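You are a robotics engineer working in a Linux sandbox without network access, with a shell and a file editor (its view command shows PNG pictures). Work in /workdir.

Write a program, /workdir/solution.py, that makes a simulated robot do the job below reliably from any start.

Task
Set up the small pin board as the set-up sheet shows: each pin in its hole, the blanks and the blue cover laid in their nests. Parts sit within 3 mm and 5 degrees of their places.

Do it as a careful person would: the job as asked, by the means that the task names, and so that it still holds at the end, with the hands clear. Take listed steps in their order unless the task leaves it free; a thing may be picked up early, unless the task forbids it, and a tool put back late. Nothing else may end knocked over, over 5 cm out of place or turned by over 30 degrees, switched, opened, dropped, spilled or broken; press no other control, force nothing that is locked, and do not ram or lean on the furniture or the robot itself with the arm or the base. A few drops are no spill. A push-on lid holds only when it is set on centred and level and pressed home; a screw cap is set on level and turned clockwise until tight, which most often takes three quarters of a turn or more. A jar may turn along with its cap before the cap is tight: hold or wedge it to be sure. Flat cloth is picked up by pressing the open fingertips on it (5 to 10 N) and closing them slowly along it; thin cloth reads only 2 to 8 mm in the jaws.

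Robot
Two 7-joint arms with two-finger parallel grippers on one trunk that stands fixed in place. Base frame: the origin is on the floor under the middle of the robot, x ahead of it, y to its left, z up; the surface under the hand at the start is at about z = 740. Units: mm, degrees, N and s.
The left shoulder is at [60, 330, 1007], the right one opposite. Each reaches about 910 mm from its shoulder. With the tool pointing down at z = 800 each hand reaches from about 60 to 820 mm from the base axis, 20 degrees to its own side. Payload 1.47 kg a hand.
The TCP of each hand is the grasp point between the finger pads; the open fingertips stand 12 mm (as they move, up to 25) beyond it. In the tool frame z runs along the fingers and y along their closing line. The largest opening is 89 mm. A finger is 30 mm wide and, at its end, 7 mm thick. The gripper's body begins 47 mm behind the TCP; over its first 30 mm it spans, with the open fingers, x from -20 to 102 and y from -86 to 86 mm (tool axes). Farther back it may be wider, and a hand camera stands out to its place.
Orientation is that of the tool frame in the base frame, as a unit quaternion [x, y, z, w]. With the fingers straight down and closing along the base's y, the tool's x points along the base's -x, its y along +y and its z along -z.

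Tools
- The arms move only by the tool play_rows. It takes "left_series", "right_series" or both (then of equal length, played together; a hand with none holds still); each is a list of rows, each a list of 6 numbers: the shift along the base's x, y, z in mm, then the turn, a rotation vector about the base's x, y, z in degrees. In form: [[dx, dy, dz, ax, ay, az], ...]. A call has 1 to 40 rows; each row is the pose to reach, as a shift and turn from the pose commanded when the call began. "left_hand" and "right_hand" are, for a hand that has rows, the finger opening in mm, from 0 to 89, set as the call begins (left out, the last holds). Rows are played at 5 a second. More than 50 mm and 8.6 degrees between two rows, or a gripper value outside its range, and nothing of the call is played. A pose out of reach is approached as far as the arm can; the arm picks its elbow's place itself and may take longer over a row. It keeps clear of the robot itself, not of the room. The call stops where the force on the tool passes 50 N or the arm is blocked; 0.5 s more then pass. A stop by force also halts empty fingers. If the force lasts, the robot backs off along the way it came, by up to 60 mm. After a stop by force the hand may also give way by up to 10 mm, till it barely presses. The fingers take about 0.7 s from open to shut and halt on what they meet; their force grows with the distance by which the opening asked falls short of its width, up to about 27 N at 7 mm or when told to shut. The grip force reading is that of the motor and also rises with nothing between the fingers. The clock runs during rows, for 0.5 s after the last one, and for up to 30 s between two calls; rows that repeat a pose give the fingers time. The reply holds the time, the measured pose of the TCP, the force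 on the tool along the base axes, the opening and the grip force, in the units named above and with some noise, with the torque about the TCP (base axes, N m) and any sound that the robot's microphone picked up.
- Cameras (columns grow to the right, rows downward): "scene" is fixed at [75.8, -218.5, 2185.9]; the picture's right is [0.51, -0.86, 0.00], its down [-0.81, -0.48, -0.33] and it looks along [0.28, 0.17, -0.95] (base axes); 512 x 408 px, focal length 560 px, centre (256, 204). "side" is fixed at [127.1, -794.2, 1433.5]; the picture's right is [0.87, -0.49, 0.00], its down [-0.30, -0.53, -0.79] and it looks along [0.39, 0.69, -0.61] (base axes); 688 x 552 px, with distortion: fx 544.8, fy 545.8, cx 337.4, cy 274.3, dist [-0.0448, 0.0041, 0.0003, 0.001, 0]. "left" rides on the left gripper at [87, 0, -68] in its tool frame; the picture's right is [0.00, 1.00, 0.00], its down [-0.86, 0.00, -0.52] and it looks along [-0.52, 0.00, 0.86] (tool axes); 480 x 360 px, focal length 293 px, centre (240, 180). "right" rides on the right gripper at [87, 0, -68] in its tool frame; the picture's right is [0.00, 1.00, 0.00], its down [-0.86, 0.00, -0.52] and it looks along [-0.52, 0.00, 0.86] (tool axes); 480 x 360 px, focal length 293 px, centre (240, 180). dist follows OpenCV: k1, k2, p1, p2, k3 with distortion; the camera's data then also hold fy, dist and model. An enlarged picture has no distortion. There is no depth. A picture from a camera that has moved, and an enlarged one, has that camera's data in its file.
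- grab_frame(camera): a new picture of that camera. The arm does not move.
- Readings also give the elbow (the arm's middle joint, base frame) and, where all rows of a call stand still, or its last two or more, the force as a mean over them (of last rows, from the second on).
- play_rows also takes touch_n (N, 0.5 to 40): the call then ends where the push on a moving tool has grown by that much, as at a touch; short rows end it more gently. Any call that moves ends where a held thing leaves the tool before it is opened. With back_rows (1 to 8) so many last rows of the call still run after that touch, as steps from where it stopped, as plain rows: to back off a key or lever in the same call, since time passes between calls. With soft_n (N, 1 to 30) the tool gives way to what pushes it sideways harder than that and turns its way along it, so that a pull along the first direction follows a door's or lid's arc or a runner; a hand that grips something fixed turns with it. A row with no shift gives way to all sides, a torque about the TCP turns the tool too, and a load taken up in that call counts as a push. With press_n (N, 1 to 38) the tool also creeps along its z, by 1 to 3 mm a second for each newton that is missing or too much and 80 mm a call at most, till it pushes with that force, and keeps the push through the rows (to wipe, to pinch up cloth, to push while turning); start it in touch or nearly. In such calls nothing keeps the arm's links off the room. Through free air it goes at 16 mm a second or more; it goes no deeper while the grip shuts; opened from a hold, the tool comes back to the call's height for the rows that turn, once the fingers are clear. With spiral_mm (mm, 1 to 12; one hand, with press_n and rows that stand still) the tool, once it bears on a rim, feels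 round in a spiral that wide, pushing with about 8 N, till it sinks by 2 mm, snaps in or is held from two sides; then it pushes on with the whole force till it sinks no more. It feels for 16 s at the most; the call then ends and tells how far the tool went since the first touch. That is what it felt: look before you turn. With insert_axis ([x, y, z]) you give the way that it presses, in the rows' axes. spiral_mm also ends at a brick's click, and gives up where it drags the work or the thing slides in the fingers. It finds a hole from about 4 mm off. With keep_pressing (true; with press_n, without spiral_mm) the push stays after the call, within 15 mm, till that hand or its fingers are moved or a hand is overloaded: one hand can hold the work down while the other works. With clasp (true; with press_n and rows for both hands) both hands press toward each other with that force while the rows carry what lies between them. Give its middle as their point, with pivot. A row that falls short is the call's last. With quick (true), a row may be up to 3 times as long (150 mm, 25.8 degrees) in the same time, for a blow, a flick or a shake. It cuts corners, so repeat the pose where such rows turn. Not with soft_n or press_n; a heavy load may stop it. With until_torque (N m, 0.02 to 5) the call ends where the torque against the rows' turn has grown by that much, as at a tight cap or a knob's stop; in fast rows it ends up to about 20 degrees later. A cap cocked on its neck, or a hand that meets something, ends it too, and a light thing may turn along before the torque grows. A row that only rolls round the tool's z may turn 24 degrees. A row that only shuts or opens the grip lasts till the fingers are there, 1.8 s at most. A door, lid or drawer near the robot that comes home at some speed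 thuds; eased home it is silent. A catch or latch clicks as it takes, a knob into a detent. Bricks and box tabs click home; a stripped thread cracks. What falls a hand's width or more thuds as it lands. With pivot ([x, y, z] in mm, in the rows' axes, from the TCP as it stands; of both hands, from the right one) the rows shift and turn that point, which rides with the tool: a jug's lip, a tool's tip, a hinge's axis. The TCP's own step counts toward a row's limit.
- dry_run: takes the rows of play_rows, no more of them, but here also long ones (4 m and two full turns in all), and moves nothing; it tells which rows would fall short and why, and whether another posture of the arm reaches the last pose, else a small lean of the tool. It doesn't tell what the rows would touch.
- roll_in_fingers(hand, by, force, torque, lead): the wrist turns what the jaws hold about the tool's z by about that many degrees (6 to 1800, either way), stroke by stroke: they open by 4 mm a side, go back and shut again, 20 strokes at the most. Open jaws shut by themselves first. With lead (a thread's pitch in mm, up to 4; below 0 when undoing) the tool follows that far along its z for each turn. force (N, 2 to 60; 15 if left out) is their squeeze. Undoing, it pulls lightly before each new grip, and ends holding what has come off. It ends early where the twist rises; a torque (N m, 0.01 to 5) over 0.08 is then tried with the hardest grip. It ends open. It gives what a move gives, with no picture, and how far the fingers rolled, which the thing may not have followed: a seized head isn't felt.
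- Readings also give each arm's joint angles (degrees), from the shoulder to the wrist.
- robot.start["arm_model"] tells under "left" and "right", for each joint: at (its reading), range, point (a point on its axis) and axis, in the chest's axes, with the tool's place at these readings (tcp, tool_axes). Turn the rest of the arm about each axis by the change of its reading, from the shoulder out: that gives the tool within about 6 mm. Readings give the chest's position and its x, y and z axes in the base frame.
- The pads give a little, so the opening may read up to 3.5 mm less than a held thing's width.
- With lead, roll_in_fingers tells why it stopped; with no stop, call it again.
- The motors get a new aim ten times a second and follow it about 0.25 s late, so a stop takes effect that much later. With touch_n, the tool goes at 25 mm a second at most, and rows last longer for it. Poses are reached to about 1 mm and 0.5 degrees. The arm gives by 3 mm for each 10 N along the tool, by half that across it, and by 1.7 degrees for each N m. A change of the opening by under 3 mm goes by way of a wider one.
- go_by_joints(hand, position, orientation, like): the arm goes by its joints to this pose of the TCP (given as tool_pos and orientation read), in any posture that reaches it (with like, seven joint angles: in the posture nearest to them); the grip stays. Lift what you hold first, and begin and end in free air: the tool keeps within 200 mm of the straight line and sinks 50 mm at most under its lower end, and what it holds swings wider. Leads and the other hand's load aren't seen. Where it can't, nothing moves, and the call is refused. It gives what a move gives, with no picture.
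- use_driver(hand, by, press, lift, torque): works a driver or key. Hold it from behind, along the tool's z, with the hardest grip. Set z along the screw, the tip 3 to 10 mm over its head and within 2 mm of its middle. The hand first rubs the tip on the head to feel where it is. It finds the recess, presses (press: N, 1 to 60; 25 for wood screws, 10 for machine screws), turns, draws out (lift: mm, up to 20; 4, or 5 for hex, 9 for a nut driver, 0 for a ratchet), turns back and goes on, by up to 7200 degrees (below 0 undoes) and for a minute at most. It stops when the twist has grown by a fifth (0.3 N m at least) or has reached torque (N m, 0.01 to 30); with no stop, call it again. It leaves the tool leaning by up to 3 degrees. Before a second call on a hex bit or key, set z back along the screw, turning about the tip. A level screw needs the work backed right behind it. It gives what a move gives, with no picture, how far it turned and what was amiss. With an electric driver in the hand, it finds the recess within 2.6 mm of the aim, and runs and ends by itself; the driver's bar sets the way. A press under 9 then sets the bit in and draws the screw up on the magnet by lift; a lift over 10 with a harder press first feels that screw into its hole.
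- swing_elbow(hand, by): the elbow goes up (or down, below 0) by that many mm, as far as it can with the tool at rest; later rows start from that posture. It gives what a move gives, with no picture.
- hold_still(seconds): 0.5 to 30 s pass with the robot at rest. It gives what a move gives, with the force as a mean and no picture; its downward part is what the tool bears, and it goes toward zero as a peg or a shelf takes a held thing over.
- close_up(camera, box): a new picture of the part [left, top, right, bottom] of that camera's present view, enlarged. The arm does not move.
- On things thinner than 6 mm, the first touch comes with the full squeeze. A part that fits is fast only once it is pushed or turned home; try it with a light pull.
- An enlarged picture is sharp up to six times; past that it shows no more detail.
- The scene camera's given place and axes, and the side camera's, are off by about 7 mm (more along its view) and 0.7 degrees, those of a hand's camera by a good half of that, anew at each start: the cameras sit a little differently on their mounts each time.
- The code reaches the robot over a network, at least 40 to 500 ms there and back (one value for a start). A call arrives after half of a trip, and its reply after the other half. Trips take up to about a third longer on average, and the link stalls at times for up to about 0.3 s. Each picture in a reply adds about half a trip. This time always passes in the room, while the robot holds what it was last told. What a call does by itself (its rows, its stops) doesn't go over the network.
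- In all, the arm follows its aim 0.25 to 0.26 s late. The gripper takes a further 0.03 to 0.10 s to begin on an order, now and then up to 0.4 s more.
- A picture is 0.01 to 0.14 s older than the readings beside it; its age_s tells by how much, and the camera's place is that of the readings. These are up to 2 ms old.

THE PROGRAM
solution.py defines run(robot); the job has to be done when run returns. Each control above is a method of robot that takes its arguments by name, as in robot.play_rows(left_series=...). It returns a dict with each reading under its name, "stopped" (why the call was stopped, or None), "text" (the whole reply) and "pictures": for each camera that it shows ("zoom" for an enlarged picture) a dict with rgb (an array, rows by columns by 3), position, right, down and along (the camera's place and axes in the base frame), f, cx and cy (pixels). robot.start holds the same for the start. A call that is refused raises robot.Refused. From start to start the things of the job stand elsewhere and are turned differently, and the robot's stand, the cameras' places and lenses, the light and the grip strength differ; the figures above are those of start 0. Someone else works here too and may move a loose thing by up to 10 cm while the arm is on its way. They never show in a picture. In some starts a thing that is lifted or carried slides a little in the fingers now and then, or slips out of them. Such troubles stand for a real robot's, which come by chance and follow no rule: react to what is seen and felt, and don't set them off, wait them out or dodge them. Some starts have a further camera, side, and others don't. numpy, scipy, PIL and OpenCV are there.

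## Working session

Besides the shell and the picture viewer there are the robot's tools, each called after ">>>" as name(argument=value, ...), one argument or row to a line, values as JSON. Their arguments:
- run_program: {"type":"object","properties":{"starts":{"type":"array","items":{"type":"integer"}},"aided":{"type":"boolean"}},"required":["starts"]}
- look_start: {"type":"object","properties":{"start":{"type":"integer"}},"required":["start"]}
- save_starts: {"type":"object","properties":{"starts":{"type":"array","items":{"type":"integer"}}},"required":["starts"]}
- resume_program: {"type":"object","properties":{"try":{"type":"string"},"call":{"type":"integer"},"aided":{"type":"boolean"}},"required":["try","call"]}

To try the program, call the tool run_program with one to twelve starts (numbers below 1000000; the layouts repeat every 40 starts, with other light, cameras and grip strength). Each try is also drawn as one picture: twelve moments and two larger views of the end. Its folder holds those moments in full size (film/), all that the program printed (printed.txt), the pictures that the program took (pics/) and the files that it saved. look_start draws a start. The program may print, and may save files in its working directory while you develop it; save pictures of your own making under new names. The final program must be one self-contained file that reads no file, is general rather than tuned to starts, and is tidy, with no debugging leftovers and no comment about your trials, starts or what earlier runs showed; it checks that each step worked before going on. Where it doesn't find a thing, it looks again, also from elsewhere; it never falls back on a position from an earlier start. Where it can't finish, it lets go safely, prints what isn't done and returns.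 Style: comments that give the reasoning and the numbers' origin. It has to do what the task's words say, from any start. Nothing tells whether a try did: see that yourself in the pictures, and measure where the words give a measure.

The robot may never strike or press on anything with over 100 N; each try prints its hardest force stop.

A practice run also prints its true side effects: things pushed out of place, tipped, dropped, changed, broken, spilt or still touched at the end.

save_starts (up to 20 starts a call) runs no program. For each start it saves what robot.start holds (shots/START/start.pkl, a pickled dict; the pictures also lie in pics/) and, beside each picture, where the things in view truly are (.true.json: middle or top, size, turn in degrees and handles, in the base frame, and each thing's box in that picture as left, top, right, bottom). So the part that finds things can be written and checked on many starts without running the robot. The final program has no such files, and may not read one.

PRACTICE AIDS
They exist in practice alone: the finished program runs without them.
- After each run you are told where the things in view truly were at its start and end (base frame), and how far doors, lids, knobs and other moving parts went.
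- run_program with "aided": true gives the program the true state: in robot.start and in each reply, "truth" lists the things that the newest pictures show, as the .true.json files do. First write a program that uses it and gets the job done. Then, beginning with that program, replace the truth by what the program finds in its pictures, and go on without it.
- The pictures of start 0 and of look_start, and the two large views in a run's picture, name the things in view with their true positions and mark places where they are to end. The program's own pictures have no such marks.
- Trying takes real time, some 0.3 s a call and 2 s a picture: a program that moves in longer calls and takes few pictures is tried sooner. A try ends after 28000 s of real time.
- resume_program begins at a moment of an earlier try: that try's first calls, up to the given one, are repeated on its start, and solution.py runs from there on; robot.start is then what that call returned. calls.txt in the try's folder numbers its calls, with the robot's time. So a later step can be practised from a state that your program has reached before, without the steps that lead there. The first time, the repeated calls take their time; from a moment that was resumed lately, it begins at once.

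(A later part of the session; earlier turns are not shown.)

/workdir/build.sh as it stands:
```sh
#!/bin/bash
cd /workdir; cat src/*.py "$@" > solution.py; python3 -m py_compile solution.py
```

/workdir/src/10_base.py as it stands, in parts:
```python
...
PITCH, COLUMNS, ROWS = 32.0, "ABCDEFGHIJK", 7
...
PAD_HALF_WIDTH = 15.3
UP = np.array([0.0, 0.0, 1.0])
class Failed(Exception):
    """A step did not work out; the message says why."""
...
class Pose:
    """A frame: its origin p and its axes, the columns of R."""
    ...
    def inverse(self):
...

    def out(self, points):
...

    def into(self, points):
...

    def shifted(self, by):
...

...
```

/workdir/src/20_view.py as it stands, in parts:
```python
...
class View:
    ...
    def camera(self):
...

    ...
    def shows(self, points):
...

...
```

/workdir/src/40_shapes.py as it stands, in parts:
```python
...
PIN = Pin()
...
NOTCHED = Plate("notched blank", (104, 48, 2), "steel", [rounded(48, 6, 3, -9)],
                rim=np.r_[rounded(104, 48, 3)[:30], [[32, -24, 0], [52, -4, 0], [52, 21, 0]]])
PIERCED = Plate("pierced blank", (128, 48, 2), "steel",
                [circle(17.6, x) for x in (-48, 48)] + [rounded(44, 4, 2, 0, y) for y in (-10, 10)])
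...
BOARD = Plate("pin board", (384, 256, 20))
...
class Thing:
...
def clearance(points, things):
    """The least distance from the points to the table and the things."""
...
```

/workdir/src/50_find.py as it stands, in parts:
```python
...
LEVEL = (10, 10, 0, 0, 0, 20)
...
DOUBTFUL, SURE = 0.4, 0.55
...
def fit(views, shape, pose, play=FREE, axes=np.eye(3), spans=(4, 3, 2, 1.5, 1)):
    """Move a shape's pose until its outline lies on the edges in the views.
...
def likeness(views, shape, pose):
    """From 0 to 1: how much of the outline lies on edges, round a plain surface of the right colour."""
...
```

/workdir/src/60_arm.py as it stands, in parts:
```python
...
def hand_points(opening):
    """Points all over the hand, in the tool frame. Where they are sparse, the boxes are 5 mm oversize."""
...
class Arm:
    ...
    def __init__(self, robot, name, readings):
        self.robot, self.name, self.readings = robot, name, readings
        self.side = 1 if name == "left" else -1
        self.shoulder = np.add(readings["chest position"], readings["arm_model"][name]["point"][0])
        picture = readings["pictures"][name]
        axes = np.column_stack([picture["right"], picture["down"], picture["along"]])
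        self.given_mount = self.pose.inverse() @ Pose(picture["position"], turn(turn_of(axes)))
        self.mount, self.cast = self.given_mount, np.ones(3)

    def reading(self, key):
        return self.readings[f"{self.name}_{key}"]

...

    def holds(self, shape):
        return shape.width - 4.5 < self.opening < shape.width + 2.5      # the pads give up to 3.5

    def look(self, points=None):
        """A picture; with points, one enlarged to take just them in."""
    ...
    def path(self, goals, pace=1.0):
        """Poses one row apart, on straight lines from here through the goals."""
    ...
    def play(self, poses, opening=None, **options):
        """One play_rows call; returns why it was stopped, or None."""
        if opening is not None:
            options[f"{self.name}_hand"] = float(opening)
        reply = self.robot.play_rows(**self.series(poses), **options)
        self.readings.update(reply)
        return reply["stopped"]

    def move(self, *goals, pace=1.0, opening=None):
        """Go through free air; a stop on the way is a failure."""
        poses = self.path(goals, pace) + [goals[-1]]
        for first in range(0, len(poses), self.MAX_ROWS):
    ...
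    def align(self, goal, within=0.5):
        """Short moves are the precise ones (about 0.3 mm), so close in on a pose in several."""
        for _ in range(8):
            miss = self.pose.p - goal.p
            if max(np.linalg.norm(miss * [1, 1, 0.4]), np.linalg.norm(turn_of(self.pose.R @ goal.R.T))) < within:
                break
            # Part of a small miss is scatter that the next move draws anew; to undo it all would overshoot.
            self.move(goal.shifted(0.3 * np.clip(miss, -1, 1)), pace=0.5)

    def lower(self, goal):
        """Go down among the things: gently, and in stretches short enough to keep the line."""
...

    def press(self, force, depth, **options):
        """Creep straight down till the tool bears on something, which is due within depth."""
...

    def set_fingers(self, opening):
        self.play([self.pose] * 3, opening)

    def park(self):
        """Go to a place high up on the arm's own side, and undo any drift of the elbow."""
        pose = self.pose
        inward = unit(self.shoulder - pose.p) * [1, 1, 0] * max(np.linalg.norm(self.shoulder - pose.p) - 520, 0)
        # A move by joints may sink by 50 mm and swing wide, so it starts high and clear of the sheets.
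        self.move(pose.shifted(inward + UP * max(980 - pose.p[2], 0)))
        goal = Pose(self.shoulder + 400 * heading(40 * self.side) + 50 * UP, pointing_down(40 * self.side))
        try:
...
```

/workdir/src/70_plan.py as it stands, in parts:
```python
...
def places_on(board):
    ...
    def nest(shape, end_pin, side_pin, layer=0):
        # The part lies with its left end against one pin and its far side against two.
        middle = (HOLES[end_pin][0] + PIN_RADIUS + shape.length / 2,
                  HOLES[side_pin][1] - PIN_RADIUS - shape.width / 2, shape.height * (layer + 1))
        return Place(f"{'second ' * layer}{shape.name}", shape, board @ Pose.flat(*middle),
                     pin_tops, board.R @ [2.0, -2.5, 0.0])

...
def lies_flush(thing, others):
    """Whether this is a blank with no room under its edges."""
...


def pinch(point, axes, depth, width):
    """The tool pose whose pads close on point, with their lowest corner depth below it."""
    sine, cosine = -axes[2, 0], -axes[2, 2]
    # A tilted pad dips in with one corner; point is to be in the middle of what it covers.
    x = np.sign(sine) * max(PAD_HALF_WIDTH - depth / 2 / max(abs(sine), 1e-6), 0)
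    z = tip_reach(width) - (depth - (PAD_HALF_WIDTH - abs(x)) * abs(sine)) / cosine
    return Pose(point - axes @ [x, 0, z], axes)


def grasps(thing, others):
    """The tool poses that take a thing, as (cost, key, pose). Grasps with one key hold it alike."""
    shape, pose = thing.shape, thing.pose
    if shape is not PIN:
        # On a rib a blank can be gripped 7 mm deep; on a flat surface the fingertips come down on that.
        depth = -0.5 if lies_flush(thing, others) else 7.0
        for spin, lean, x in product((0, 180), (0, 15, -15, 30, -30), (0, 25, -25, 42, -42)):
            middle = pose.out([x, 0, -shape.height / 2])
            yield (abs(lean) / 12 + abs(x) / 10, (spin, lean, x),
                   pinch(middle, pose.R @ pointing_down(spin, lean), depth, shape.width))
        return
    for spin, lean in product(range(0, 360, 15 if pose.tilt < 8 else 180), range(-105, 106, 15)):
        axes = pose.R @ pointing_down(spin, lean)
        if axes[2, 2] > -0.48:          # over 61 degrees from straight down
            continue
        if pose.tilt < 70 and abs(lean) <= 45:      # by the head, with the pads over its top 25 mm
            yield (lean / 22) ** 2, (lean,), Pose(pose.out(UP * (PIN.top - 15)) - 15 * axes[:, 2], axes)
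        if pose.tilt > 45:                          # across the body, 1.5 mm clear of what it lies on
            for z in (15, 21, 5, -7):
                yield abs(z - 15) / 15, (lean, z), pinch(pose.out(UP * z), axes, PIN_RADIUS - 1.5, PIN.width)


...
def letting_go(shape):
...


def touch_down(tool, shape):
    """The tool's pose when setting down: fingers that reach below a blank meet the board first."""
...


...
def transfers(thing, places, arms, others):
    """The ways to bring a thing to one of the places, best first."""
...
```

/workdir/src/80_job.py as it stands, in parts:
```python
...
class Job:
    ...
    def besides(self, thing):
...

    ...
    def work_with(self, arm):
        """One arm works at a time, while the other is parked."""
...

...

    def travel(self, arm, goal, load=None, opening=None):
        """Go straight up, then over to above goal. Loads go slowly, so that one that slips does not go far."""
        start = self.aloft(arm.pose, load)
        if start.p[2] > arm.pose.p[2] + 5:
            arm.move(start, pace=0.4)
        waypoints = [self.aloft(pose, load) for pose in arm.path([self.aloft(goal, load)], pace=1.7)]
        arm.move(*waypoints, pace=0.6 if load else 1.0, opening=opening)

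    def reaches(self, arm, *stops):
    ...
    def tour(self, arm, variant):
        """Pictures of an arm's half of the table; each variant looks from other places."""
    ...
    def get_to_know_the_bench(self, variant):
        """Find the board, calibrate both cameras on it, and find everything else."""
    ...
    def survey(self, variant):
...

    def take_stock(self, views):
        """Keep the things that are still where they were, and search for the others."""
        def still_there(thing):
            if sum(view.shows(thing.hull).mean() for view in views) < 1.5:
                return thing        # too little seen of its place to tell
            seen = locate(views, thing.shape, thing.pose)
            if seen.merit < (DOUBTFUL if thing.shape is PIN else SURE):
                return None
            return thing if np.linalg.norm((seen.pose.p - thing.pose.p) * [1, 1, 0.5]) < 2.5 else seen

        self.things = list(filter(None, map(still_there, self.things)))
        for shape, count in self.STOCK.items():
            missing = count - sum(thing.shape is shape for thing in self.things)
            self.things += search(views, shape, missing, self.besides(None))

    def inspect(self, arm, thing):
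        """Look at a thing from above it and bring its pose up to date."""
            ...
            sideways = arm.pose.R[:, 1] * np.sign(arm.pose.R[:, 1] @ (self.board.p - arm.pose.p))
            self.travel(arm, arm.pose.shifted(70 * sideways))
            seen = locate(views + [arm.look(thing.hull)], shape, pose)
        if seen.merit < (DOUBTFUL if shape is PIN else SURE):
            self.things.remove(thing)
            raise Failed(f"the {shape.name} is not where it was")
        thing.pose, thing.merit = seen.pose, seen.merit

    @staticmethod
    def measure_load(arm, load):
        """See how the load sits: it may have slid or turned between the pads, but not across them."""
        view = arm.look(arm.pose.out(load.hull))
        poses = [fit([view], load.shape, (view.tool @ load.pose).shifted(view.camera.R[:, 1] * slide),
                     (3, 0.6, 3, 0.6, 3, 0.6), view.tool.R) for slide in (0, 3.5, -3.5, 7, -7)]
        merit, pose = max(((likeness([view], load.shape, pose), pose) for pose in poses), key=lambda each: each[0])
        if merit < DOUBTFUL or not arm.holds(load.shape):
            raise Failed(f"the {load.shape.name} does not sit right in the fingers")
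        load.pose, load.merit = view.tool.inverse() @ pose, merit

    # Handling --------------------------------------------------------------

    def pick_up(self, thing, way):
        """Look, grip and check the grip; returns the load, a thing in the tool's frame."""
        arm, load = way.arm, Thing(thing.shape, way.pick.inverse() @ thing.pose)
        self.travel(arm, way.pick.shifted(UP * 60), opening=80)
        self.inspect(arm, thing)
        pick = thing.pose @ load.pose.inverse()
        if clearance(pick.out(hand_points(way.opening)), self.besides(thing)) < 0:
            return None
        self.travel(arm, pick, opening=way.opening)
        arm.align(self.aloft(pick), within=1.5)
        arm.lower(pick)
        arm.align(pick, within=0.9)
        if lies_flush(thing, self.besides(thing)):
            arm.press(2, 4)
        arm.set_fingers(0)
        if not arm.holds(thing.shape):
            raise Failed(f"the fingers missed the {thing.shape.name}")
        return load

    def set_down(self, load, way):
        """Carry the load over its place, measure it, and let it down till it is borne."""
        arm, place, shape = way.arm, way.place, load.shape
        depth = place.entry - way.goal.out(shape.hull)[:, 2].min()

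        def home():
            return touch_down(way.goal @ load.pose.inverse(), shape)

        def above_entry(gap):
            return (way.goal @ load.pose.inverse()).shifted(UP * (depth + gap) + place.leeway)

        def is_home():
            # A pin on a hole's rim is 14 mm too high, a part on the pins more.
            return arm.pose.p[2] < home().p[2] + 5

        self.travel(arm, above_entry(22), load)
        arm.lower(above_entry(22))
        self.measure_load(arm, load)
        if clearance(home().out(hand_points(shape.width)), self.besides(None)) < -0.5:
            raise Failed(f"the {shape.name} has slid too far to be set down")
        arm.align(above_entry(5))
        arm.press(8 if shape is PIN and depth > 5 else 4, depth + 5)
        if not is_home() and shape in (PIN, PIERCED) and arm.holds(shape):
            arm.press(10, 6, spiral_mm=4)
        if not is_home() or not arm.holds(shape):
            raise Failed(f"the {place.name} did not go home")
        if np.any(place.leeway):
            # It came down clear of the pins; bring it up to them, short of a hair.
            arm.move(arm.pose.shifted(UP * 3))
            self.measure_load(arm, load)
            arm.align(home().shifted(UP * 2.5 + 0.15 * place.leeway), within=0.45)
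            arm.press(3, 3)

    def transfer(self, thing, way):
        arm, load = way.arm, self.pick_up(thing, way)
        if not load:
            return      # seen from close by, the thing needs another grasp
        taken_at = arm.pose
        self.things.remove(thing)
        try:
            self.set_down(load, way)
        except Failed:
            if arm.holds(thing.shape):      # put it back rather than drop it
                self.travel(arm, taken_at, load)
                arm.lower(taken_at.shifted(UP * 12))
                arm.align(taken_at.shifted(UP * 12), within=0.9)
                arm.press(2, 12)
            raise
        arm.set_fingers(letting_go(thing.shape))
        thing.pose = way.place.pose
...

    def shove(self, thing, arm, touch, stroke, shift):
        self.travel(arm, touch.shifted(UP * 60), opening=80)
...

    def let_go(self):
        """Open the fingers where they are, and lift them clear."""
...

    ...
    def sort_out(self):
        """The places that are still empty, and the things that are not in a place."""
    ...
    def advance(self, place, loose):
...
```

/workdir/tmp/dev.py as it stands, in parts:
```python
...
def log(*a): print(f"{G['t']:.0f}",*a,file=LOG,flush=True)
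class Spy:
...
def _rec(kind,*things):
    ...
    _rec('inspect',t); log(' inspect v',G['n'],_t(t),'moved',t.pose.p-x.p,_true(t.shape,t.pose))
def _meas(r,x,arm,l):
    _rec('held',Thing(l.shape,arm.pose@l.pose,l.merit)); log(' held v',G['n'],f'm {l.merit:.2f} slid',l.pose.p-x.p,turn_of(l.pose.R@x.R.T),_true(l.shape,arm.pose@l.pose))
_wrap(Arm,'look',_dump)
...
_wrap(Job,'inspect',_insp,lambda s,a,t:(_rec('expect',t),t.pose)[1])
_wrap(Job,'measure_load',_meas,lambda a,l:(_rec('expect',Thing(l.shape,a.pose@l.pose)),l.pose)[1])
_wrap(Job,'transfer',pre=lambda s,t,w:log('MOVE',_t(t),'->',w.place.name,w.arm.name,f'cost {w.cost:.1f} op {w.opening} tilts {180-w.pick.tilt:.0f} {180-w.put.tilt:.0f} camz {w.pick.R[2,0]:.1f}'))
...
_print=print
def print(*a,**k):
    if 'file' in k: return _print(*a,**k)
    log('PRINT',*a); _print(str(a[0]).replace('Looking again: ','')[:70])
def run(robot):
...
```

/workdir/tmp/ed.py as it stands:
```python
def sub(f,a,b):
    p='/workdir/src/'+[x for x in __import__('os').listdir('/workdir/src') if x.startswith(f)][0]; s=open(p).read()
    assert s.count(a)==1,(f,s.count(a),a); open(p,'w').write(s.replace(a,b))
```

```bash
cd /workdir && python3 - <<'E'
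exec(open('/workdir/tmp/ed.py').read())
sub('70','x = np.sign(sine) * max(PAD_HALF_WIDTH - depth / 2 / max(abs(sine), 1e-6), 0)','x = np.sign(sine) * max(PAD_HALF_WIDTH - max(depth, 2) / 2 / max(abs(sine), 1e-6), 0)')
sub('70','''        depth = -0.5 if lies_flush(thing, others) else 7.0
        for spin, lean, x in product((0, 180), (0, 15, -15, 30, -30), (0, 25, -25, 42, -42)):
''','''        depth, leans = (0.0, [0]) if lies_flush(thing, others) else (7.0, [0, 15, -15, 30, -30])
        for spin, lean, x in product((0, 180), leans, (0, 25, -25, 42, -42)):
''')
sub('60','''        self.mount, self.cast = self.given_mount, np.ones(3)
''','''        self.mount, self.cast = self.given_mount, np.ones(3)
        self.load = None        # what it holds, as a thing in the tool's frame
''')
sub('60','''    def holds(self, shape):
        return shape.width - 4.5 < self.opening < shape.width + 2.5      # the pads give up to 3.5

''','''    def holds(self, shape):
        return shape.width - 4.5 < self.opening < shape.width + 2.5      # the pads give up to 3.5

''')
sub('60','''        self.readings.update(reply)
        return reply["stopped"]
''','''        self.readings.update(reply)
        if self.load and not self.holds(self.load.shape):
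            lost, self.load = self.load, None
            raise Failed(f"the {lost.shape.name} slipped out of the fingers")
        return reply["stopped"]
''')
sub('60','''            # Part of a small miss''','''            if np.linalg.norm(self.reading("wrist_force")) > 8:
                raise Failed(f"the {self.name} hand touches something")
            # Part of a small miss''')
sub('60','''    def set_fingers(self, opening):
        self.play([self.pose] * 3, opening)
''','''    def set_fingers(self, opening):
        self.load = None
        self.play([self.pose] * 3, opening)

    def grip(self, load):
        self.set_fingers(0)
        if not self.holds(load.shape):
            raise Failed(f"the fingers missed the {load.shape.name}")
        self.load = load
''')
s=open('src/80_job.py').read()
a=s.index('    @staticmethod\n    def measure_load'); b=s.index('    def shove(')
s=s[:a]+'''    @staticmethod
    def measure_load(arm):
        """See how the load sits: it may have slid or turned between the pads, but not across them."""
        load = arm.load
        view = arm.look(arm.pose.out(load.hull))
        poses = [fit([view], load.shape, (view.tool @ load.pose).shifted(view.camera.R[:, 1] * slide),
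                     (3, 0.6, 3, 0.6, 3, 0.6), view.tool.R) for slide in (0, 3.5, -3.5, 7, -7)]
        merit, pose = max(((likeness([view], load.shape, pose), pose) for pose in poses), key=lambda each: each[0])
        if merit < DOUBTFUL:
            raise Failed(f"the {load.shape.name} does not sit right in the fingers")
        load.pose, load.merit = view.tool.inverse() @ pose, merit

    # Handling --------------------------------------------------------------

    def pick_up(self, thing, way):
        """Look again and grip, unless the thing, seen from close by, needs another grasp."""
        arm, load = way.arm, Thing(thing.shape, way.pick.inverse() @ thing.pose)
        self.travel(arm, way.pick.shifted(UP * 60), opening=80)
        self.inspect(arm, thing)
        pick = thing.pose @ load.pose.inverse()
        if clearance(pick.out(hand_points(way.opening)), self.besides(thing)) < 0:
            return
        hover = 2 * lies_flush(thing, self.besides(thing))      # the last of the way is then felt
        self.travel(arm, pick, opening=way.opening)
        arm.align(self.aloft(pick), within=1.5)
        arm.lower(pick.shifted(UP * hover))
        arm.align(pick.shifted(UP * hover), within=0.9)
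        if hover:
            arm.press(2, hover + 4)
        arm.grip(load)

    def set_down(self, way):
        """Carry the load over its place, measure it, and let it down till it is borne."""
        arm, place, load = way.arm, way.place, way.arm.load
        depth = place.entry - way.goal.out(load.shape.hull)[:, 2].min()

        def home():
            return touch_down(way.goal @ load.pose.inverse(), load.shape)

        def above_entry(gap):
            return (way.goal @ load.pose.inverse()).shifted(UP * (depth + gap) + place.leeway)

        def is_home():
            # A pin on a hole's rim is 14 mm too high, a part on the pins more.
            return arm.pose.p[2] < home().p[2] + 5

        self.travel(arm, *([] if load.shape is PIN else self.lane(arm.pose, above_entry(22))), above_entry(22))
        arm.lower(above_entry(22))
        self.measure_load(arm)
        if clearance(home().out(hand_points(load.shape.width)), self.besides(None)) < -0.5:
            raise Failed(f"the {load.shape.name} has slid too far to be set down")
        if np.any(place.leeway):
            # Come down clear of the pins, and go up to them, short of a hair, while the fingertips
            # are still above a blank that already lies there.
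            arm.align(above_entry(5), within=1.0)
            arm.lower(home().shifted(UP * 7 + place.leeway))
            self.measure_load(arm)
            arm.align(home().shifted(UP * 7 + 0.12 * place.leeway))
            arm.press(3, 7)
        else:
            arm.align(above_entry(5))
            arm.press(8 if load.shape is PIN and depth > 5 else 4, depth + 5)
            if not is_home():
                arm.press(10, 6, spiral_mm=4)
        if not is_home():
            raise Failed(f"the {place.name} did not go home")

    def transfer(self, thing, way):
        arm = way.arm
        self.pick_up(thing, way)
        if not arm.load:
            return
        taken_at = arm.pose
        self.things.remove(thing)
        try:
            self.set_down(way)
        except Failed:
            if arm.load:        # put it back rather than drop it
                self.travel(arm, taken_at)
                arm.lower(taken_at.shifted(UP * 12))
                arm.align(taken_at.shifted(UP * 12), within=0.9)
                arm.press(2, 12)
            # What slipped right over its place may well have landed in it.
            if arm.load or np.linalg.norm((arm.pose.p - way.put.p)[:2]) > 8:
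                raise
        arm.set_fingers(letting_go(thing.shape))
        thing.pose = way.place.pose
        self.things.append(thing)
        self.travel(arm, arm.pose.shifted(UP * 60))
        arm.set_fingers(80)
        self.inspect(arm, thing)

'''+s[b:]
open('src/80_job.py','w').write(s)
sub('80','''    def travel(self, arm, goal, load=None, opening=None):
        """Go straight up, then over to above goal. Loads go slowly, so that one that slips does not go far."""
        start = self.aloft(arm.pose, load)
        if start.p[2] > arm.pose.p[2] + 5:
            arm.move(start, pace=0.4)
        waypoints = [self.aloft(pose, load) for pose in arm.path([self.aloft(goal, load)], pace=1.7)]
        arm.move(*waypoints, pace=0.6 if load else 1.0, opening=opening)
''','''    def travel(self, arm, *goals, opening=None):
        """Go straight up, then over the goals. Loads go slowly, so that one that slips does not fly far."""
        aloft = partial(self.aloft, load=arm.load)
        if aloft(arm.pose).p[2] > arm.pose.p[2] + 5:
            arm.move(aloft(arm.pose), pace=0.4)
        waypoints = map(aloft, arm.path(list(map(aloft, goals)), pace=1.7))
        arm.move(*waypoints, pace=0.6 if arm.load else 1.0, opening=opening)

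    def lane(self, start, goal):
        """Waypoints along rows 4 and 5, which have no pins for a part to fall on."""
        first, last = self.board.into([start.p, goal.p])
        ends = np.clip([first[0], last[0]], -BOARD.length / 2 - 40, BOARD.length / 2 + 40)
        return [Pose(self.board.out([x, PITCH / 2, last[2]]), goal.R) for x in ends if np.ptp(ends) > 60]
''')
s=open('src/80_job.py').read()
a=s.index('        def still_there(thing):'); b=s.index('        for shape, count in self.STOCK')
s=s[:a]+'''        def still_there(thing):
            covered = clearance(thing.pose.p[None] + UP, self.besides(thing)) < 0
            if covered or sum(view.shows(thing.hull).mean() for view in views) < 1.5:
                return True         # too little is seen of its place to say otherwise
            seen = Thing(thing.shape, fit(views, thing.shape, thing.pose, LEVEL))
            return (np.linalg.norm(seen.hull - thing.hull, axis=1).max() < 3
                    and likeness(views, seen.shape, seen.pose) > (DOUBTFUL if thing.shape is PIN else SURE))

        self.things = list(filter(still_there, self.things))
'''+s[b:]
open('src/80_job.py','w').write(s)
sub('70','board.R @ [2.0, -2.5, 0.0]','board.R @ [2.2, -3.5, 0.0]')
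s=open('tmp/dev.py').read()
s=s.replace("def _meas(r,x,arm,l):\n","def _meas(r,x,arm):\n    l=arm.load\n").replace("lambda a,l:(_rec('expect',Thing(l.shape,a.pose@l.pose)),l.pose)[1]","lambda a:(_rec('expect',Thing(a.load.shape,a.pose@a.load.pose)),a.load.pose)[1]")
s=s.replace("_print(str(a[0]).replace('Looking again: ','')[:70])","_print(str(a[0]).replace('Looking again: ','').replace('the ','')[:50])")
open('tmp/dev.py','w').write(s)
E
cat > tmp/chaos.py <<'E'
# practice experiment: one stack, then things let fall on the board, then surveys (data for the search)
def run(robot):
    j=Job(Spy(robot)); rng=np.random.default_rng(int(abs(robot.start['left_tool_pos'][0])*10))
    try:
        j.get_to_know_the_bench(0)
        P=j.places; j.places=P[:3]+P[11:13]
        for _ in range(9):
            e,l=j.sort_out()
            if not e: break
            try: j.advance(e[0],l)
            except Failed as f: log('PRINT',f); j.let_go(); j.survey(1)
        pins=[t for t in j.sort_out()[1] if t.shape is PIN and t.pose.tilt<8]
        todo=pins[:4]+[t for t in j.things if t.shape in (NOTCHED,PIERCED)][:2]
        for t in todo:
            w=transfers(t,[next(p for p in P[6:] if p.shape is t.shape)],j.arms,j.besides(t))
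            if not w: continue
            w=w[0]; a=w.arm; j.work_with(a)
            try:
                j.pick_up(t,w); j.things.remove(t)
                xy=j.board.out([rng.uniform(-190,190) if t.shape is PIN else -a.side*rng.uniform(100,230),rng.uniform(-110,110),0])
                j.travel(a,Pose(np.r_[xy[:2],a.pose.p[2]],a.pose.R)); a.set_fingers(80)
            except Failed as f: log('PRINT',f); j.let_go()
        for v in (1,2):
            log('TOUR',G['n']+1)
            for a in sorted(j.arms,key=lambda a:a not in j.at_work): j.tour(a,v)
    except Exception: log(traceback.format_exc()); raise
E
./build.sh tmp/dev.py tmp/chaos.py
```

```text
(no output)
```

>>> run_program(
  starts=[47,50,51,53,54,56,59,60],
  aided=true,
)

```text
start 47: the program ran to its end; ended at 546 s after 324 calls; force stops 0; side effects: none; picture: runs/011_start47/film.png
truly, at the start (base frame, mm): nest pin middle [610.0, 393.0, 771.0], turned -106.0 degrees; nest pin middle [337.0, 465.0, 771.0], turned 30.0 degrees; nest pin middle [214.0, 19.0, 771.0], turned 41.0 degrees; nest pin middle [616.0, 249.0, 771.0], turned 168.0 degrees; nest pin middle [424.0, 189.0, 771.0], turned -133.0 degrees; nest pin middle [229.0, 253.0, 771.0], turned -31.0 degrees; nest pin middle [599.0, 206.0, 771.0], turned 85.0 degrees; nest pin middle [244.0, 151.0, 771.0], turned 17.0 degrees; nest pin middle [359.0, 145.0, 767.0], turned 37.0 degrees; nest pin middle [460.0, 191.0, 771.0], turned 16.0 degrees; nest pin middle [261.0, 70.0, 771.0], turned -35.0 degrees; strip blank middle [311.0, -414.0, 761.0], turned -83.0 degrees; strip blank middle [470.0, -393.0, 761.0], turned -83.0 degrees; notched blank middle [390.0, -403.0, 761.0], turned -83.0 degrees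; notched blank middle [549.0, -382.0, 761.0], turned -83.0 degrees; pierced blank middle [530.0, 270.0, 761.0], turned -90.0 degrees
truly, at the end (base frame, mm): nest pin middle [489.0, 110.0, 778.0], turned -106.0 degrees; nest pin middle [521.0, 78.0, 778.0], turned 30.0 degrees; nest pin middle [214.0, 19.0, 771.0], turned 41.0 degrees; nest pin middle [521.0, 14.0, 778.0], turned 168.0 degrees; nest pin middle [465.0, -87.0, 768.0], turned -137.0 degrees; nest pin middle [229.0, 253.0, 771.0], turned -31.0 degrees; nest pin middle [353.0, 149.0, 767.0], turned -44.0 degrees; nest pin middle [244.0, 151.0, 771.0], turned 17.0 degrees; nest pin middle [371.0, 166.0, 748.0], turned -85.0 degrees; nest pin middle [636.0, -24.0, 748.0], turned -159.0 degrees; nest pin middle [329.0, -34.0, 791.0], turned -48.0 degrees; strip blank middle [489.0, 42.0, 763.0], turned 90.0 degrees; notched blank middle [339.0, -215.0, 761.0], turned -81.0 degrees; notched blank middle [549.0, -382.0, 761.0], turned -83.0 degrees; pierced blank middle [375.0, 43.0, 761.0], turned -93.0 degrees; small cover middle [439.0, 289.0, 749.0], turned -95.0 degrees

start 50: the program ran to its end; ended at 579 s after 320 calls; force stops 0; side effects: none; picture: runs/011_start50/film.png
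truly, at the start (base frame, mm): nest pin middle [360.0, -47.0, 771.0], turned -128.0 degrees; nest pin middle [346.0, -88.0, 771.0], turned 65.0 degrees; nest pin middle [337.0, 9.0, 771.0], turned -71.0 degrees; nest pin middle [561.0, 106.0, 771.0], turned -116.0 degrees; nest pin middle [319.0, 95.0, 771.0], turned 55.0 degrees; nest pin middle [314.0, 306.0, 771.0], turned -175.0 degrees; nest pin middle [358.0, -146.0, 771.0], turned -145.0 degrees; nest pin middle [418.0, 352.0, 771.0], turned 130.0 degrees; nest pin middle [683.0, 36.0, 748.0], turned 114.0 degrees; nest pin middle [630.0, 105.0, 771.0], turned -138.0 degrees; nest pin middle [399.0, 52.0, 771.0], turned 122.0 degrees; strip blank middle [355.0, -405.0, 761.0], turned -93.0 degrees; strip blank middle [514.0, -414.0, 761.0], turned -93.0 degrees; notched blank middle [434.0, -410.0, 761.0], turned -93.0 degrees; notched blank middle [594.0, -418.0, 761.0], turned -93.0 degrees; pierced blank middle [642.0, 205.0, 761.0], turned -75.0 degrees
truly, at the end (base frame, mm): nest pin middle [575.0, -227.0, 791.0], turned -114.0 degrees; nest pin middle [493.0, -86.0, 778.0], turned 56.0 degrees; nest pin middle [337.0, 9.0, 771.0], turned -71.0 degrees; nest pin middle [483.0, -228.0, 791.0], turned -116.0 degrees; nest pin middle [319.0, 95.0, 771.0], turned 55.0 degrees; nest pin middle [621.0, -86.0, 778.0], turned -175.0 degrees; nest pin middle [358.0, -146.0, 771.0], turned -145.0 degrees; nest pin middle [589.0, 10.0, 778.0], turned 131.0 degrees; nest pin middle [683.0, 36.0, 748.0], turned 114.0 degrees; nest pin middle [621.0, -22.0, 778.0], turned -138.0 degrees; nest pin middle [596.0, -195.0, 791.0], turned 129.0 degrees; strip blank middle [589.0, -60.0, 763.0], turned -90.0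 degrees; strip blank middle [589.0, -58.0, 761.0], turned -90.0 degrees; notched blank middle [497.0, -288.0, 761.0], turned -121.0 degrees; notched blank middle [594.0, -418.0, 761.0], turned -93.0 degrees; pierced blank middle [539.0, -48.0, 763.0], turned -77.0 degrees

start 51: the program ran to its end; ended at 654 s after 410 calls; force stops 0; side effects: none; picture: runs/011_start51/film.png
truly, at the start (base frame, mm): nest pin middle [269.0, 141.0, 771.0], turned 174.0 degrees; nest pin middle [315.0, 81.0, 748.0], turned 88.0 degrees; nest pin middle [296.0, -14.0, 771.0], turned -148.0 degrees; nest pin middle [613.0, 196.0, 771.0], turned 68.0 degrees; nest pin middle [472.0, 185.0, 771.0], turned 78.0 degrees; nest pin middle [485.0, 479.0, 771.0], turned -136.0 degrees; nest pin middle [363.0, 424.0, 771.0], turned -76.0 degrees; nest pin middle [640.0, 107.0, 771.0], turned 12.0 degrees; nest pin middle [324.0, 446.0, 771.0], turned -61.0 degrees; nest pin middle [634.0, 281.0, 771.0], turned 155.0 degrees; nest pin middle [333.0, 17.0, 771.0], turned -90.0 degrees; strip blank middle [312.0, -403.0, 761.0], turned -78.0 degrees; strip blank middle [468.0, -370.0, 761.0], turned -78.0 degrees; notched blank middle [390.0, -386.0, 761.0], turned -78.0 degrees; notched blank middle [547.0, -353.0, 761.0], turned -78.0 degrees; pierced blank middle [575.0, 294.0, 761.0], turned -94.0 degrees
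truly, at the end (base frame, mm): nest pin middle [269.0, 141.0, 771.0], turned 174.0 degrees; nest pin middle [315.0, 81.0, 748.0], turned 88.0 degrees; nest pin middle [296.0, -14.0, 771.0], turned -148.0 degrees; nest pin middle [430.0, -33.0, 791.0], turned 81.0 degrees; nest pin middle [565.0, -123.0, 791.0], turned 69.0 degrees; nest pin middle [539.0, 110.0, 778.0], turned -136.0 degrees; nest pin middle [363.0, 424.0, 771.0], turned -76.0 degrees; nest pin middle [435.0, 26.0, 791.0], turned 5.0 degrees; nest pin middle [571.0, 14.0, 778.0], turned -60.0 degrees; nest pin middle [571.0, 78.0, 778.0], turned 155.0 degrees; nest pin middle [399.0, -53.0, 768.0], turned -90.0 degrees; strip blank middle [534.0, 42.0, 763.0], turned 90.0 degrees; strip blank middle [527.0, 38.0, 761.0], turned 90.0 degrees; notched blank middle [458.0, -256.0, 756.0], turned -76.0 degrees; notched blank middle [547.0, -353.0, 761.0], turned -78.0 degrees; pierced blank middle [481.0, 74.0, 762.0], turned -90.0 degrees

start 53: the program ran to its end; ended at 621 s after 314 calls; force stops 0; side effects: none; picture: runs/011_start53/film.png
truly, at the start (base frame, mm): nest pin middle [522.0, 72.0, 748.0], turned -179.0 degrees; nest pin middle [540.0, 82.0, 771.0], turned -160.0 degrees; nest pin middle [368.0, 319.0, 771.0], turned -21.0 degrees; nest pin middle [495.0, 129.0, 771.0], turned 168.0 degrees; nest pin middle [459.0, 316.0, 771.0], turned 4.0 degrees; nest pin middle [293.0, -155.0, 771.0], turned -90.0 degrees; nest pin middle [372.0, 365.0, 771.0], turned 36.0 degrees; nest pin middle [514.0, 327.0, 771.0], turned 27.0 degrees; nest pin middle [641.0, 65.0, 771.0], turned -150.0 degrees; nest pin middle [324.0, 372.0, 771.0], turned -132.0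 degrees; nest pin middle [302.0, -205.0, 771.0], turned 0.0 degrees; strip blank middle [346.0, -457.0, 761.0], turned -96.0 degrees; strip blank middle [505.0, -474.0, 761.0], turned -96.0 degrees; notched blank middle [425.0, -465.0, 761.0], turned -96.0 degrees; notched blank middle [584.0, -483.0, 761.0], turned -96.0 degrees; pierced blank middle [599.0, 161.0, 761.0], turned -94.0 degrees
truly, at the end (base frame, mm): nest pin middle [529.0, 72.0, 748.0], turned 165.0 degrees; nest pin middle [570.0, 71.0, 748.0], turned -118.0 degrees; nest pin middle [433.0, -79.0, 791.0], turned -18.0 degrees; nest pin middle [463.0, 126.0, 748.0], turned 35.0 degrees; nest pin middle [571.0, -86.0, 778.0], turned 4.0 degrees; nest pin middle [484.0, -37.0, 768.0], turned -89.0 degrees; nest pin middle [571.0, -22.0, 778.0], turned 37.0 degrees; nest pin middle [539.0, 10.0, 778.0], turned 26.0 degrees; nest pin middle [518.0, 108.0, 748.0], turned 143.0 degrees; nest pin middle [324.0, 372.0, 771.0], turned -132.0 degrees; nest pin middle [491.0, 25.0, 791.0], turned 2.0 degrees; strip blank middle [540.0, -58.0, 763.0], turned -90.0 degrees; strip blank middle [539.0, -58.0, 761.0], turned 90.0 degrees; notched blank middle [425.0, -465.0, 761.0], turned -96.0 degrees; notched blank middle [299.0, -362.0, 744.0], turned -35.0 degrees; pierced blank middle [397.0, 61.0, 761.0], turned -92.0 degrees

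start 54: the program ran to its end; ended at 477 s after 303 calls; force stops 0; side effects: none; picture: runs/011_start54/film.png
truly, at the start (base frame, mm): nest pin middle [404.0, 416.0, 771.0], turned 79.0 degrees; nest pin middle [564.0, 351.0, 771.0], turned -170.0 degrees; nest pin middle [366.0, -48.0, 748.0], turned -91.0 degrees; nest pin middle [355.0, 130.0, 771.0], turned 86.0 degrees; nest pin middle [672.0, 373.0, 771.0], turned 121.0 degrees; nest pin middle [598.0, 440.0, 771.0], turned 173.0 degrees; nest pin middle [322.0, 233.0, 771.0], turned 143.0 degrees; nest pin middle [356.0, 96.0, 771.0], turned 87.0 degrees; nest pin middle [675.0, 152.0, 771.0], turned -51.0 degrees; nest pin middle [337.0, 53.0, 771.0], turned 115.0 degrees; nest pin middle [361.0, 482.0, 771.0], turned -99.0 degrees; strip blank middle [362.0, -396.0, 761.0], turned -80.0 degrees; strip blank middle [520.0, -368.0, 761.0], turned -80.0 degrees; notched blank middle [441.0, -382.0, 761.0], turned -80.0 degrees; notched blank middle [599.0, -354.0, 761.0], turned -80.0 degrees; pierced blank middle [641.0, 267.0, 761.0], turned -100.0 degrees
truly, at the end (base frame, mm): nest pin middle [518.0, 126.0, 791.0], turned 77.0 degrees; nest pin middle [444.0, 76.0, 791.0], turned -161.0 degrees; nest pin middle [366.0, -48.0, 748.0], turned -91.0 degrees; nest pin middle [355.0, 130.0, 771.0], turned 86.0 degrees; nest pin middle [621.0, 78.0, 778.0], turned 121.0 degrees; nest pin middle [589.0, 110.0, 778.0], turned 172.0 degrees; nest pin middle [322.0, 233.0, 771.0], turned 143.0 degrees; nest pin middle [356.0, 96.0, 771.0], turned 87.0 degrees; nest pin middle [609.0, -67.0, 791.0], turned -42.0 degrees; nest pin middle [541.0, -95.0, 791.0], turned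 89.0 degrees; nest pin middle [621.0, 14.0, 778.0], turned -99.0 degrees; strip blank middle [588.0, 41.0, 763.0], turned -91.0 degrees; strip blank middle [586.0, 42.0, 761.0], turned 90.0 degrees; notched blank middle [481.0, -305.0, 745.0], turned 79.0 degrees; notched blank middle [599.0, -354.0, 761.0], turned -80.0 degrees; pierced blank middle [555.0, 145.0, 763.0], turned -98.0 degrees

start 56: the program ran to its end; ended at 611 s after 304 calls; force stops 0; side effects: none; picture: runs/011_start56/film.png
truly, at the start (base frame, mm): nest pin middle [399.0, 416.0, 771.0], turned 112.0 degrees; nest pin middle [594.0, 181.0, 771.0], turned -80.0 degrees; nest pin middle [305.0, -95.0, 771.0], turned -8.0 degrees; nest pin middle [646.0, 215.0, 771.0], turned -128.0 degrees; nest pin middle [285.0, 443.0, 771.0], turned -110.0 degrees; nest pin middle [639.0, 272.0, 771.0], turned 19.0 degrees; nest pin middle [507.0, 338.0, 771.0], turned 31.0 degrees; nest pin middle [481.0, 149.0, 771.0], turned -34.0 degrees; nest pin middle [281.0, 80.0, 771.0], turned -24.0 degrees; nest pin middle [316.0, 13.0, 748.0], turned -91.0 degrees; nest pin middle [510.0, 435.0, 771.0], turned -176.0 degrees; strip blank middle [346.0, -372.0, 761.0], turned -96.0 degrees; strip blank middle [505.0, -388.0, 761.0], turned -96.0 degrees; notched blank middle [426.0, -380.0, 761.0], turned -96.0 degrees; notched blank middle [585.0, -396.0, 761.0], turned -96.0 degrees; pierced blank middle [580.0, 270.0, 761.0], turned -90.0 degrees
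truly, at the end (base frame, mm): nest pin middle [571.0, 14.0, 778.0], turned 113.0 degrees; nest pin middle [594.0, 181.0, 771.0], turned -80.0 degrees; nest pin middle [455.0, -83.0, 768.0], turned 45.0 degrees; nest pin middle [488.0, -80.0, 791.0], turned -142.0 degrees; nest pin middle [285.0, 443.0, 771.0], turned -110.0 degrees; nest pin middle [571.0, 78.0, 778.0], turned 18.0 degrees; nest pin middle [397.0, 131.0, 791.0], turned 15.0 degrees; nest pin middle [482.0, 149.0, 772.0], turned -34.0 degrees; nest pin middle [402.0, 35.0, 791.0], turned -30.0 degrees; nest pin middle [316.0, 13.0, 748.0], turned -91.0 degrees; nest pin middle [539.0, 110.0, 778.0], turned -175.0 degrees; strip blank middle [538.0, 41.0, 763.0], turned -90.0 degrees; strip blank middle [539.0, 41.0, 761.0], turned -90.0 degrees; notched blank middle [426.0, -380.0, 761.0], turned -96.0 degrees; notched blank middle [546.0, -264.0, 755.0], turned -92.0 degrees; pierced blank middle [461.0, 182.0, 788.0], turned -68.0 degrees

start 59: the program ran to its end; ended at 557 s after 334 calls; force stops 0; side effects: none; picture: runs/011_start59/film.png
truly, at the start (base frame, mm): nest pin middle [370.0, 124.0, 771.0], turned 46.0 degrees; nest pin middle [689.0, 268.0, 771.0], turned 108.0 degrees; nest pin middle [528.0, 353.0, 771.0], turned 177.0 degrees; nest pin middle [704.0, 169.0, 771.0], turned -124.0 degrees; nest pin middle [337.0, 84.0, 771.0], turned -157.0 degrees; nest pin middle [479.0, 140.0, 768.0], turned 1.0 degrees; nest pin middle [572.0, 335.0, 771.0], turned -18.0 degrees; nest pin middle [337.0, -84.0, 771.0], turned -178.0 degrees; nest pin middle [344.0, 427.0, 771.0], turned 164.0 degrees; nest pin middle [626.0, 443.0, 771.0], turned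 52.0 degrees; nest pin middle [450.0, 403.0, 771.0], turned 123.0 degrees; strip blank middle [382.0, -406.0, 761.0], turned -75.0 degrees; strip blank middle [537.0, -365.0, 761.0], turned -75.0 degrees; notched blank middle [459.0, -386.0, 761.0], turned -75.0 degrees; notched blank middle [614.0, -345.0, 761.0], turned -75.0 degrees; pierced blank middle [627.0, 283.0, 761.0], turned -92.0 degrees
truly, at the end (base frame, mm): nest pin middle [522.0, -165.0, 768.0], turned 113.0 degrees; nest pin middle [621.0, 78.0, 778.0], turned 108.0 degrees; nest pin middle [528.0, 353.0, 771.0], turned 177.0 degrees; nest pin middle [704.0, 169.0, 771.0], turned -124.0 degrees; nest pin middle [442.0, -164.0, 768.0], turned -155.0 degrees; nest pin middle [462.0, 156.0, 748.0], turned 93.0 degrees; nest pin middle [621.0, 14.0, 778.0], turned -18.0 degrees; nest pin middle [571.0, -34.0, 768.0], turned 63.0 degrees; nest pin middle [586.0, -229.0, 768.0], turned -55.0 degrees; nest pin middle [589.0, 110.0, 778.0], turned 52.0 degrees; nest pin middle [450.0, 403.0, 771.0], turned 123.0 degrees; strip blank middle [588.0, 42.0, 763.0], turned 90.0 degrees; strip blank middle [580.0, 39.0, 761.0], turned 89.0 degrees; notched blank middle [459.0, -386.0, 761.0], turned -75.0 degrees; notched blank middle [434.0, -271.0, 755.0], turned -73.0 degrees; pierced blank middle [525.0, 177.0, 760.0], turned -88.0 degrees

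start 60: the program ran to its end; ended at 548 s after 339 calls; force stops 0; side effects: none; picture: runs/011_start60/film.png
truly, at the start (base frame, mm): nest pin middle [586.0, 284.0, 771.0], turned -158.0 degrees; nest pin middle [380.0, 282.0, 748.0], turned -8.0 degrees; nest pin middle [311.0, -271.0, 771.0], turned -106.0 degrees; nest pin middle [652.0, -13.0, 771.0], turned 14.0 degrees; nest pin middle [494.0, 76.0, 771.0], turned 117.0 degrees; nest pin middle [363.0, 321.0, 771.0], turned -48.0 degrees; nest pin middle [404.0, 322.0, 771.0], turned -101.0 degrees; nest pin middle [278.0, -206.0, 771.0], turned -123.0 degrees; nest pin middle [288.0, -106.0, 771.0], turned 68.0 degrees; nest pin middle [653.0, 177.0, 771.0], turned 56.0 degrees; nest pin middle [289.0, -49.0, 771.0], turned 177.0 degrees; strip blank middle [358.0, -470.0, 761.0], turned -113.0 degrees; strip blank middle [506.0, -532.0, 761.0], turned -113.0 degrees; notched blank middle [432.0, -501.0, 761.0], turned -113.0 degrees; notched blank middle [580.0, -562.0, 761.0], turned -113.0 degrees; pierced blank middle [580.0, 170.0, 761.0], turned -90.0 degrees
truly, at the end (base frame, mm): nest pin middle [538.0, 11.0, 778.0], turned -146.0 degrees; nest pin middle [380.0, 282.0, 748.0], turned -8.0 degrees; nest pin middle [494.0, -61.0, 769.0], turned 111.0 degrees; nest pin middle [570.0, -138.0, 768.0], turned -1.0 degrees; nest pin middle [494.0, 76.0, 771.0], turned 117.0 degrees; nest pin middle [363.0, 321.0, 771.0], turned -48.0 degrees; nest pin middle [571.0, -86.0, 778.0], turned -101.0 degrees; nest pin middle [467.0, -251.0, 791.0], turned -124.0 degrees; nest pin middle [288.0, -106.0, 771.0], turned 68.0 degrees; nest pin middle [572.0, -24.0,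 778.0], turned 56.0 degrees; nest pin middle [471.0, -203.0, 768.0], turned 174.0 degrees; strip blank middle [539.0, -58.0, 761.0], turned -90.0 degrees; strip blank middle [538.0, -59.0, 763.0], turned -90.0 degrees; notched blank middle [399.0, -257.0, 761.0], turned -112.0 degrees; notched blank middle [580.0, -562.0, 761.0], turned -113.0 degrees; pierced blank middle [550.0, -11.0, 783.0], turned -154.0 degrees
```

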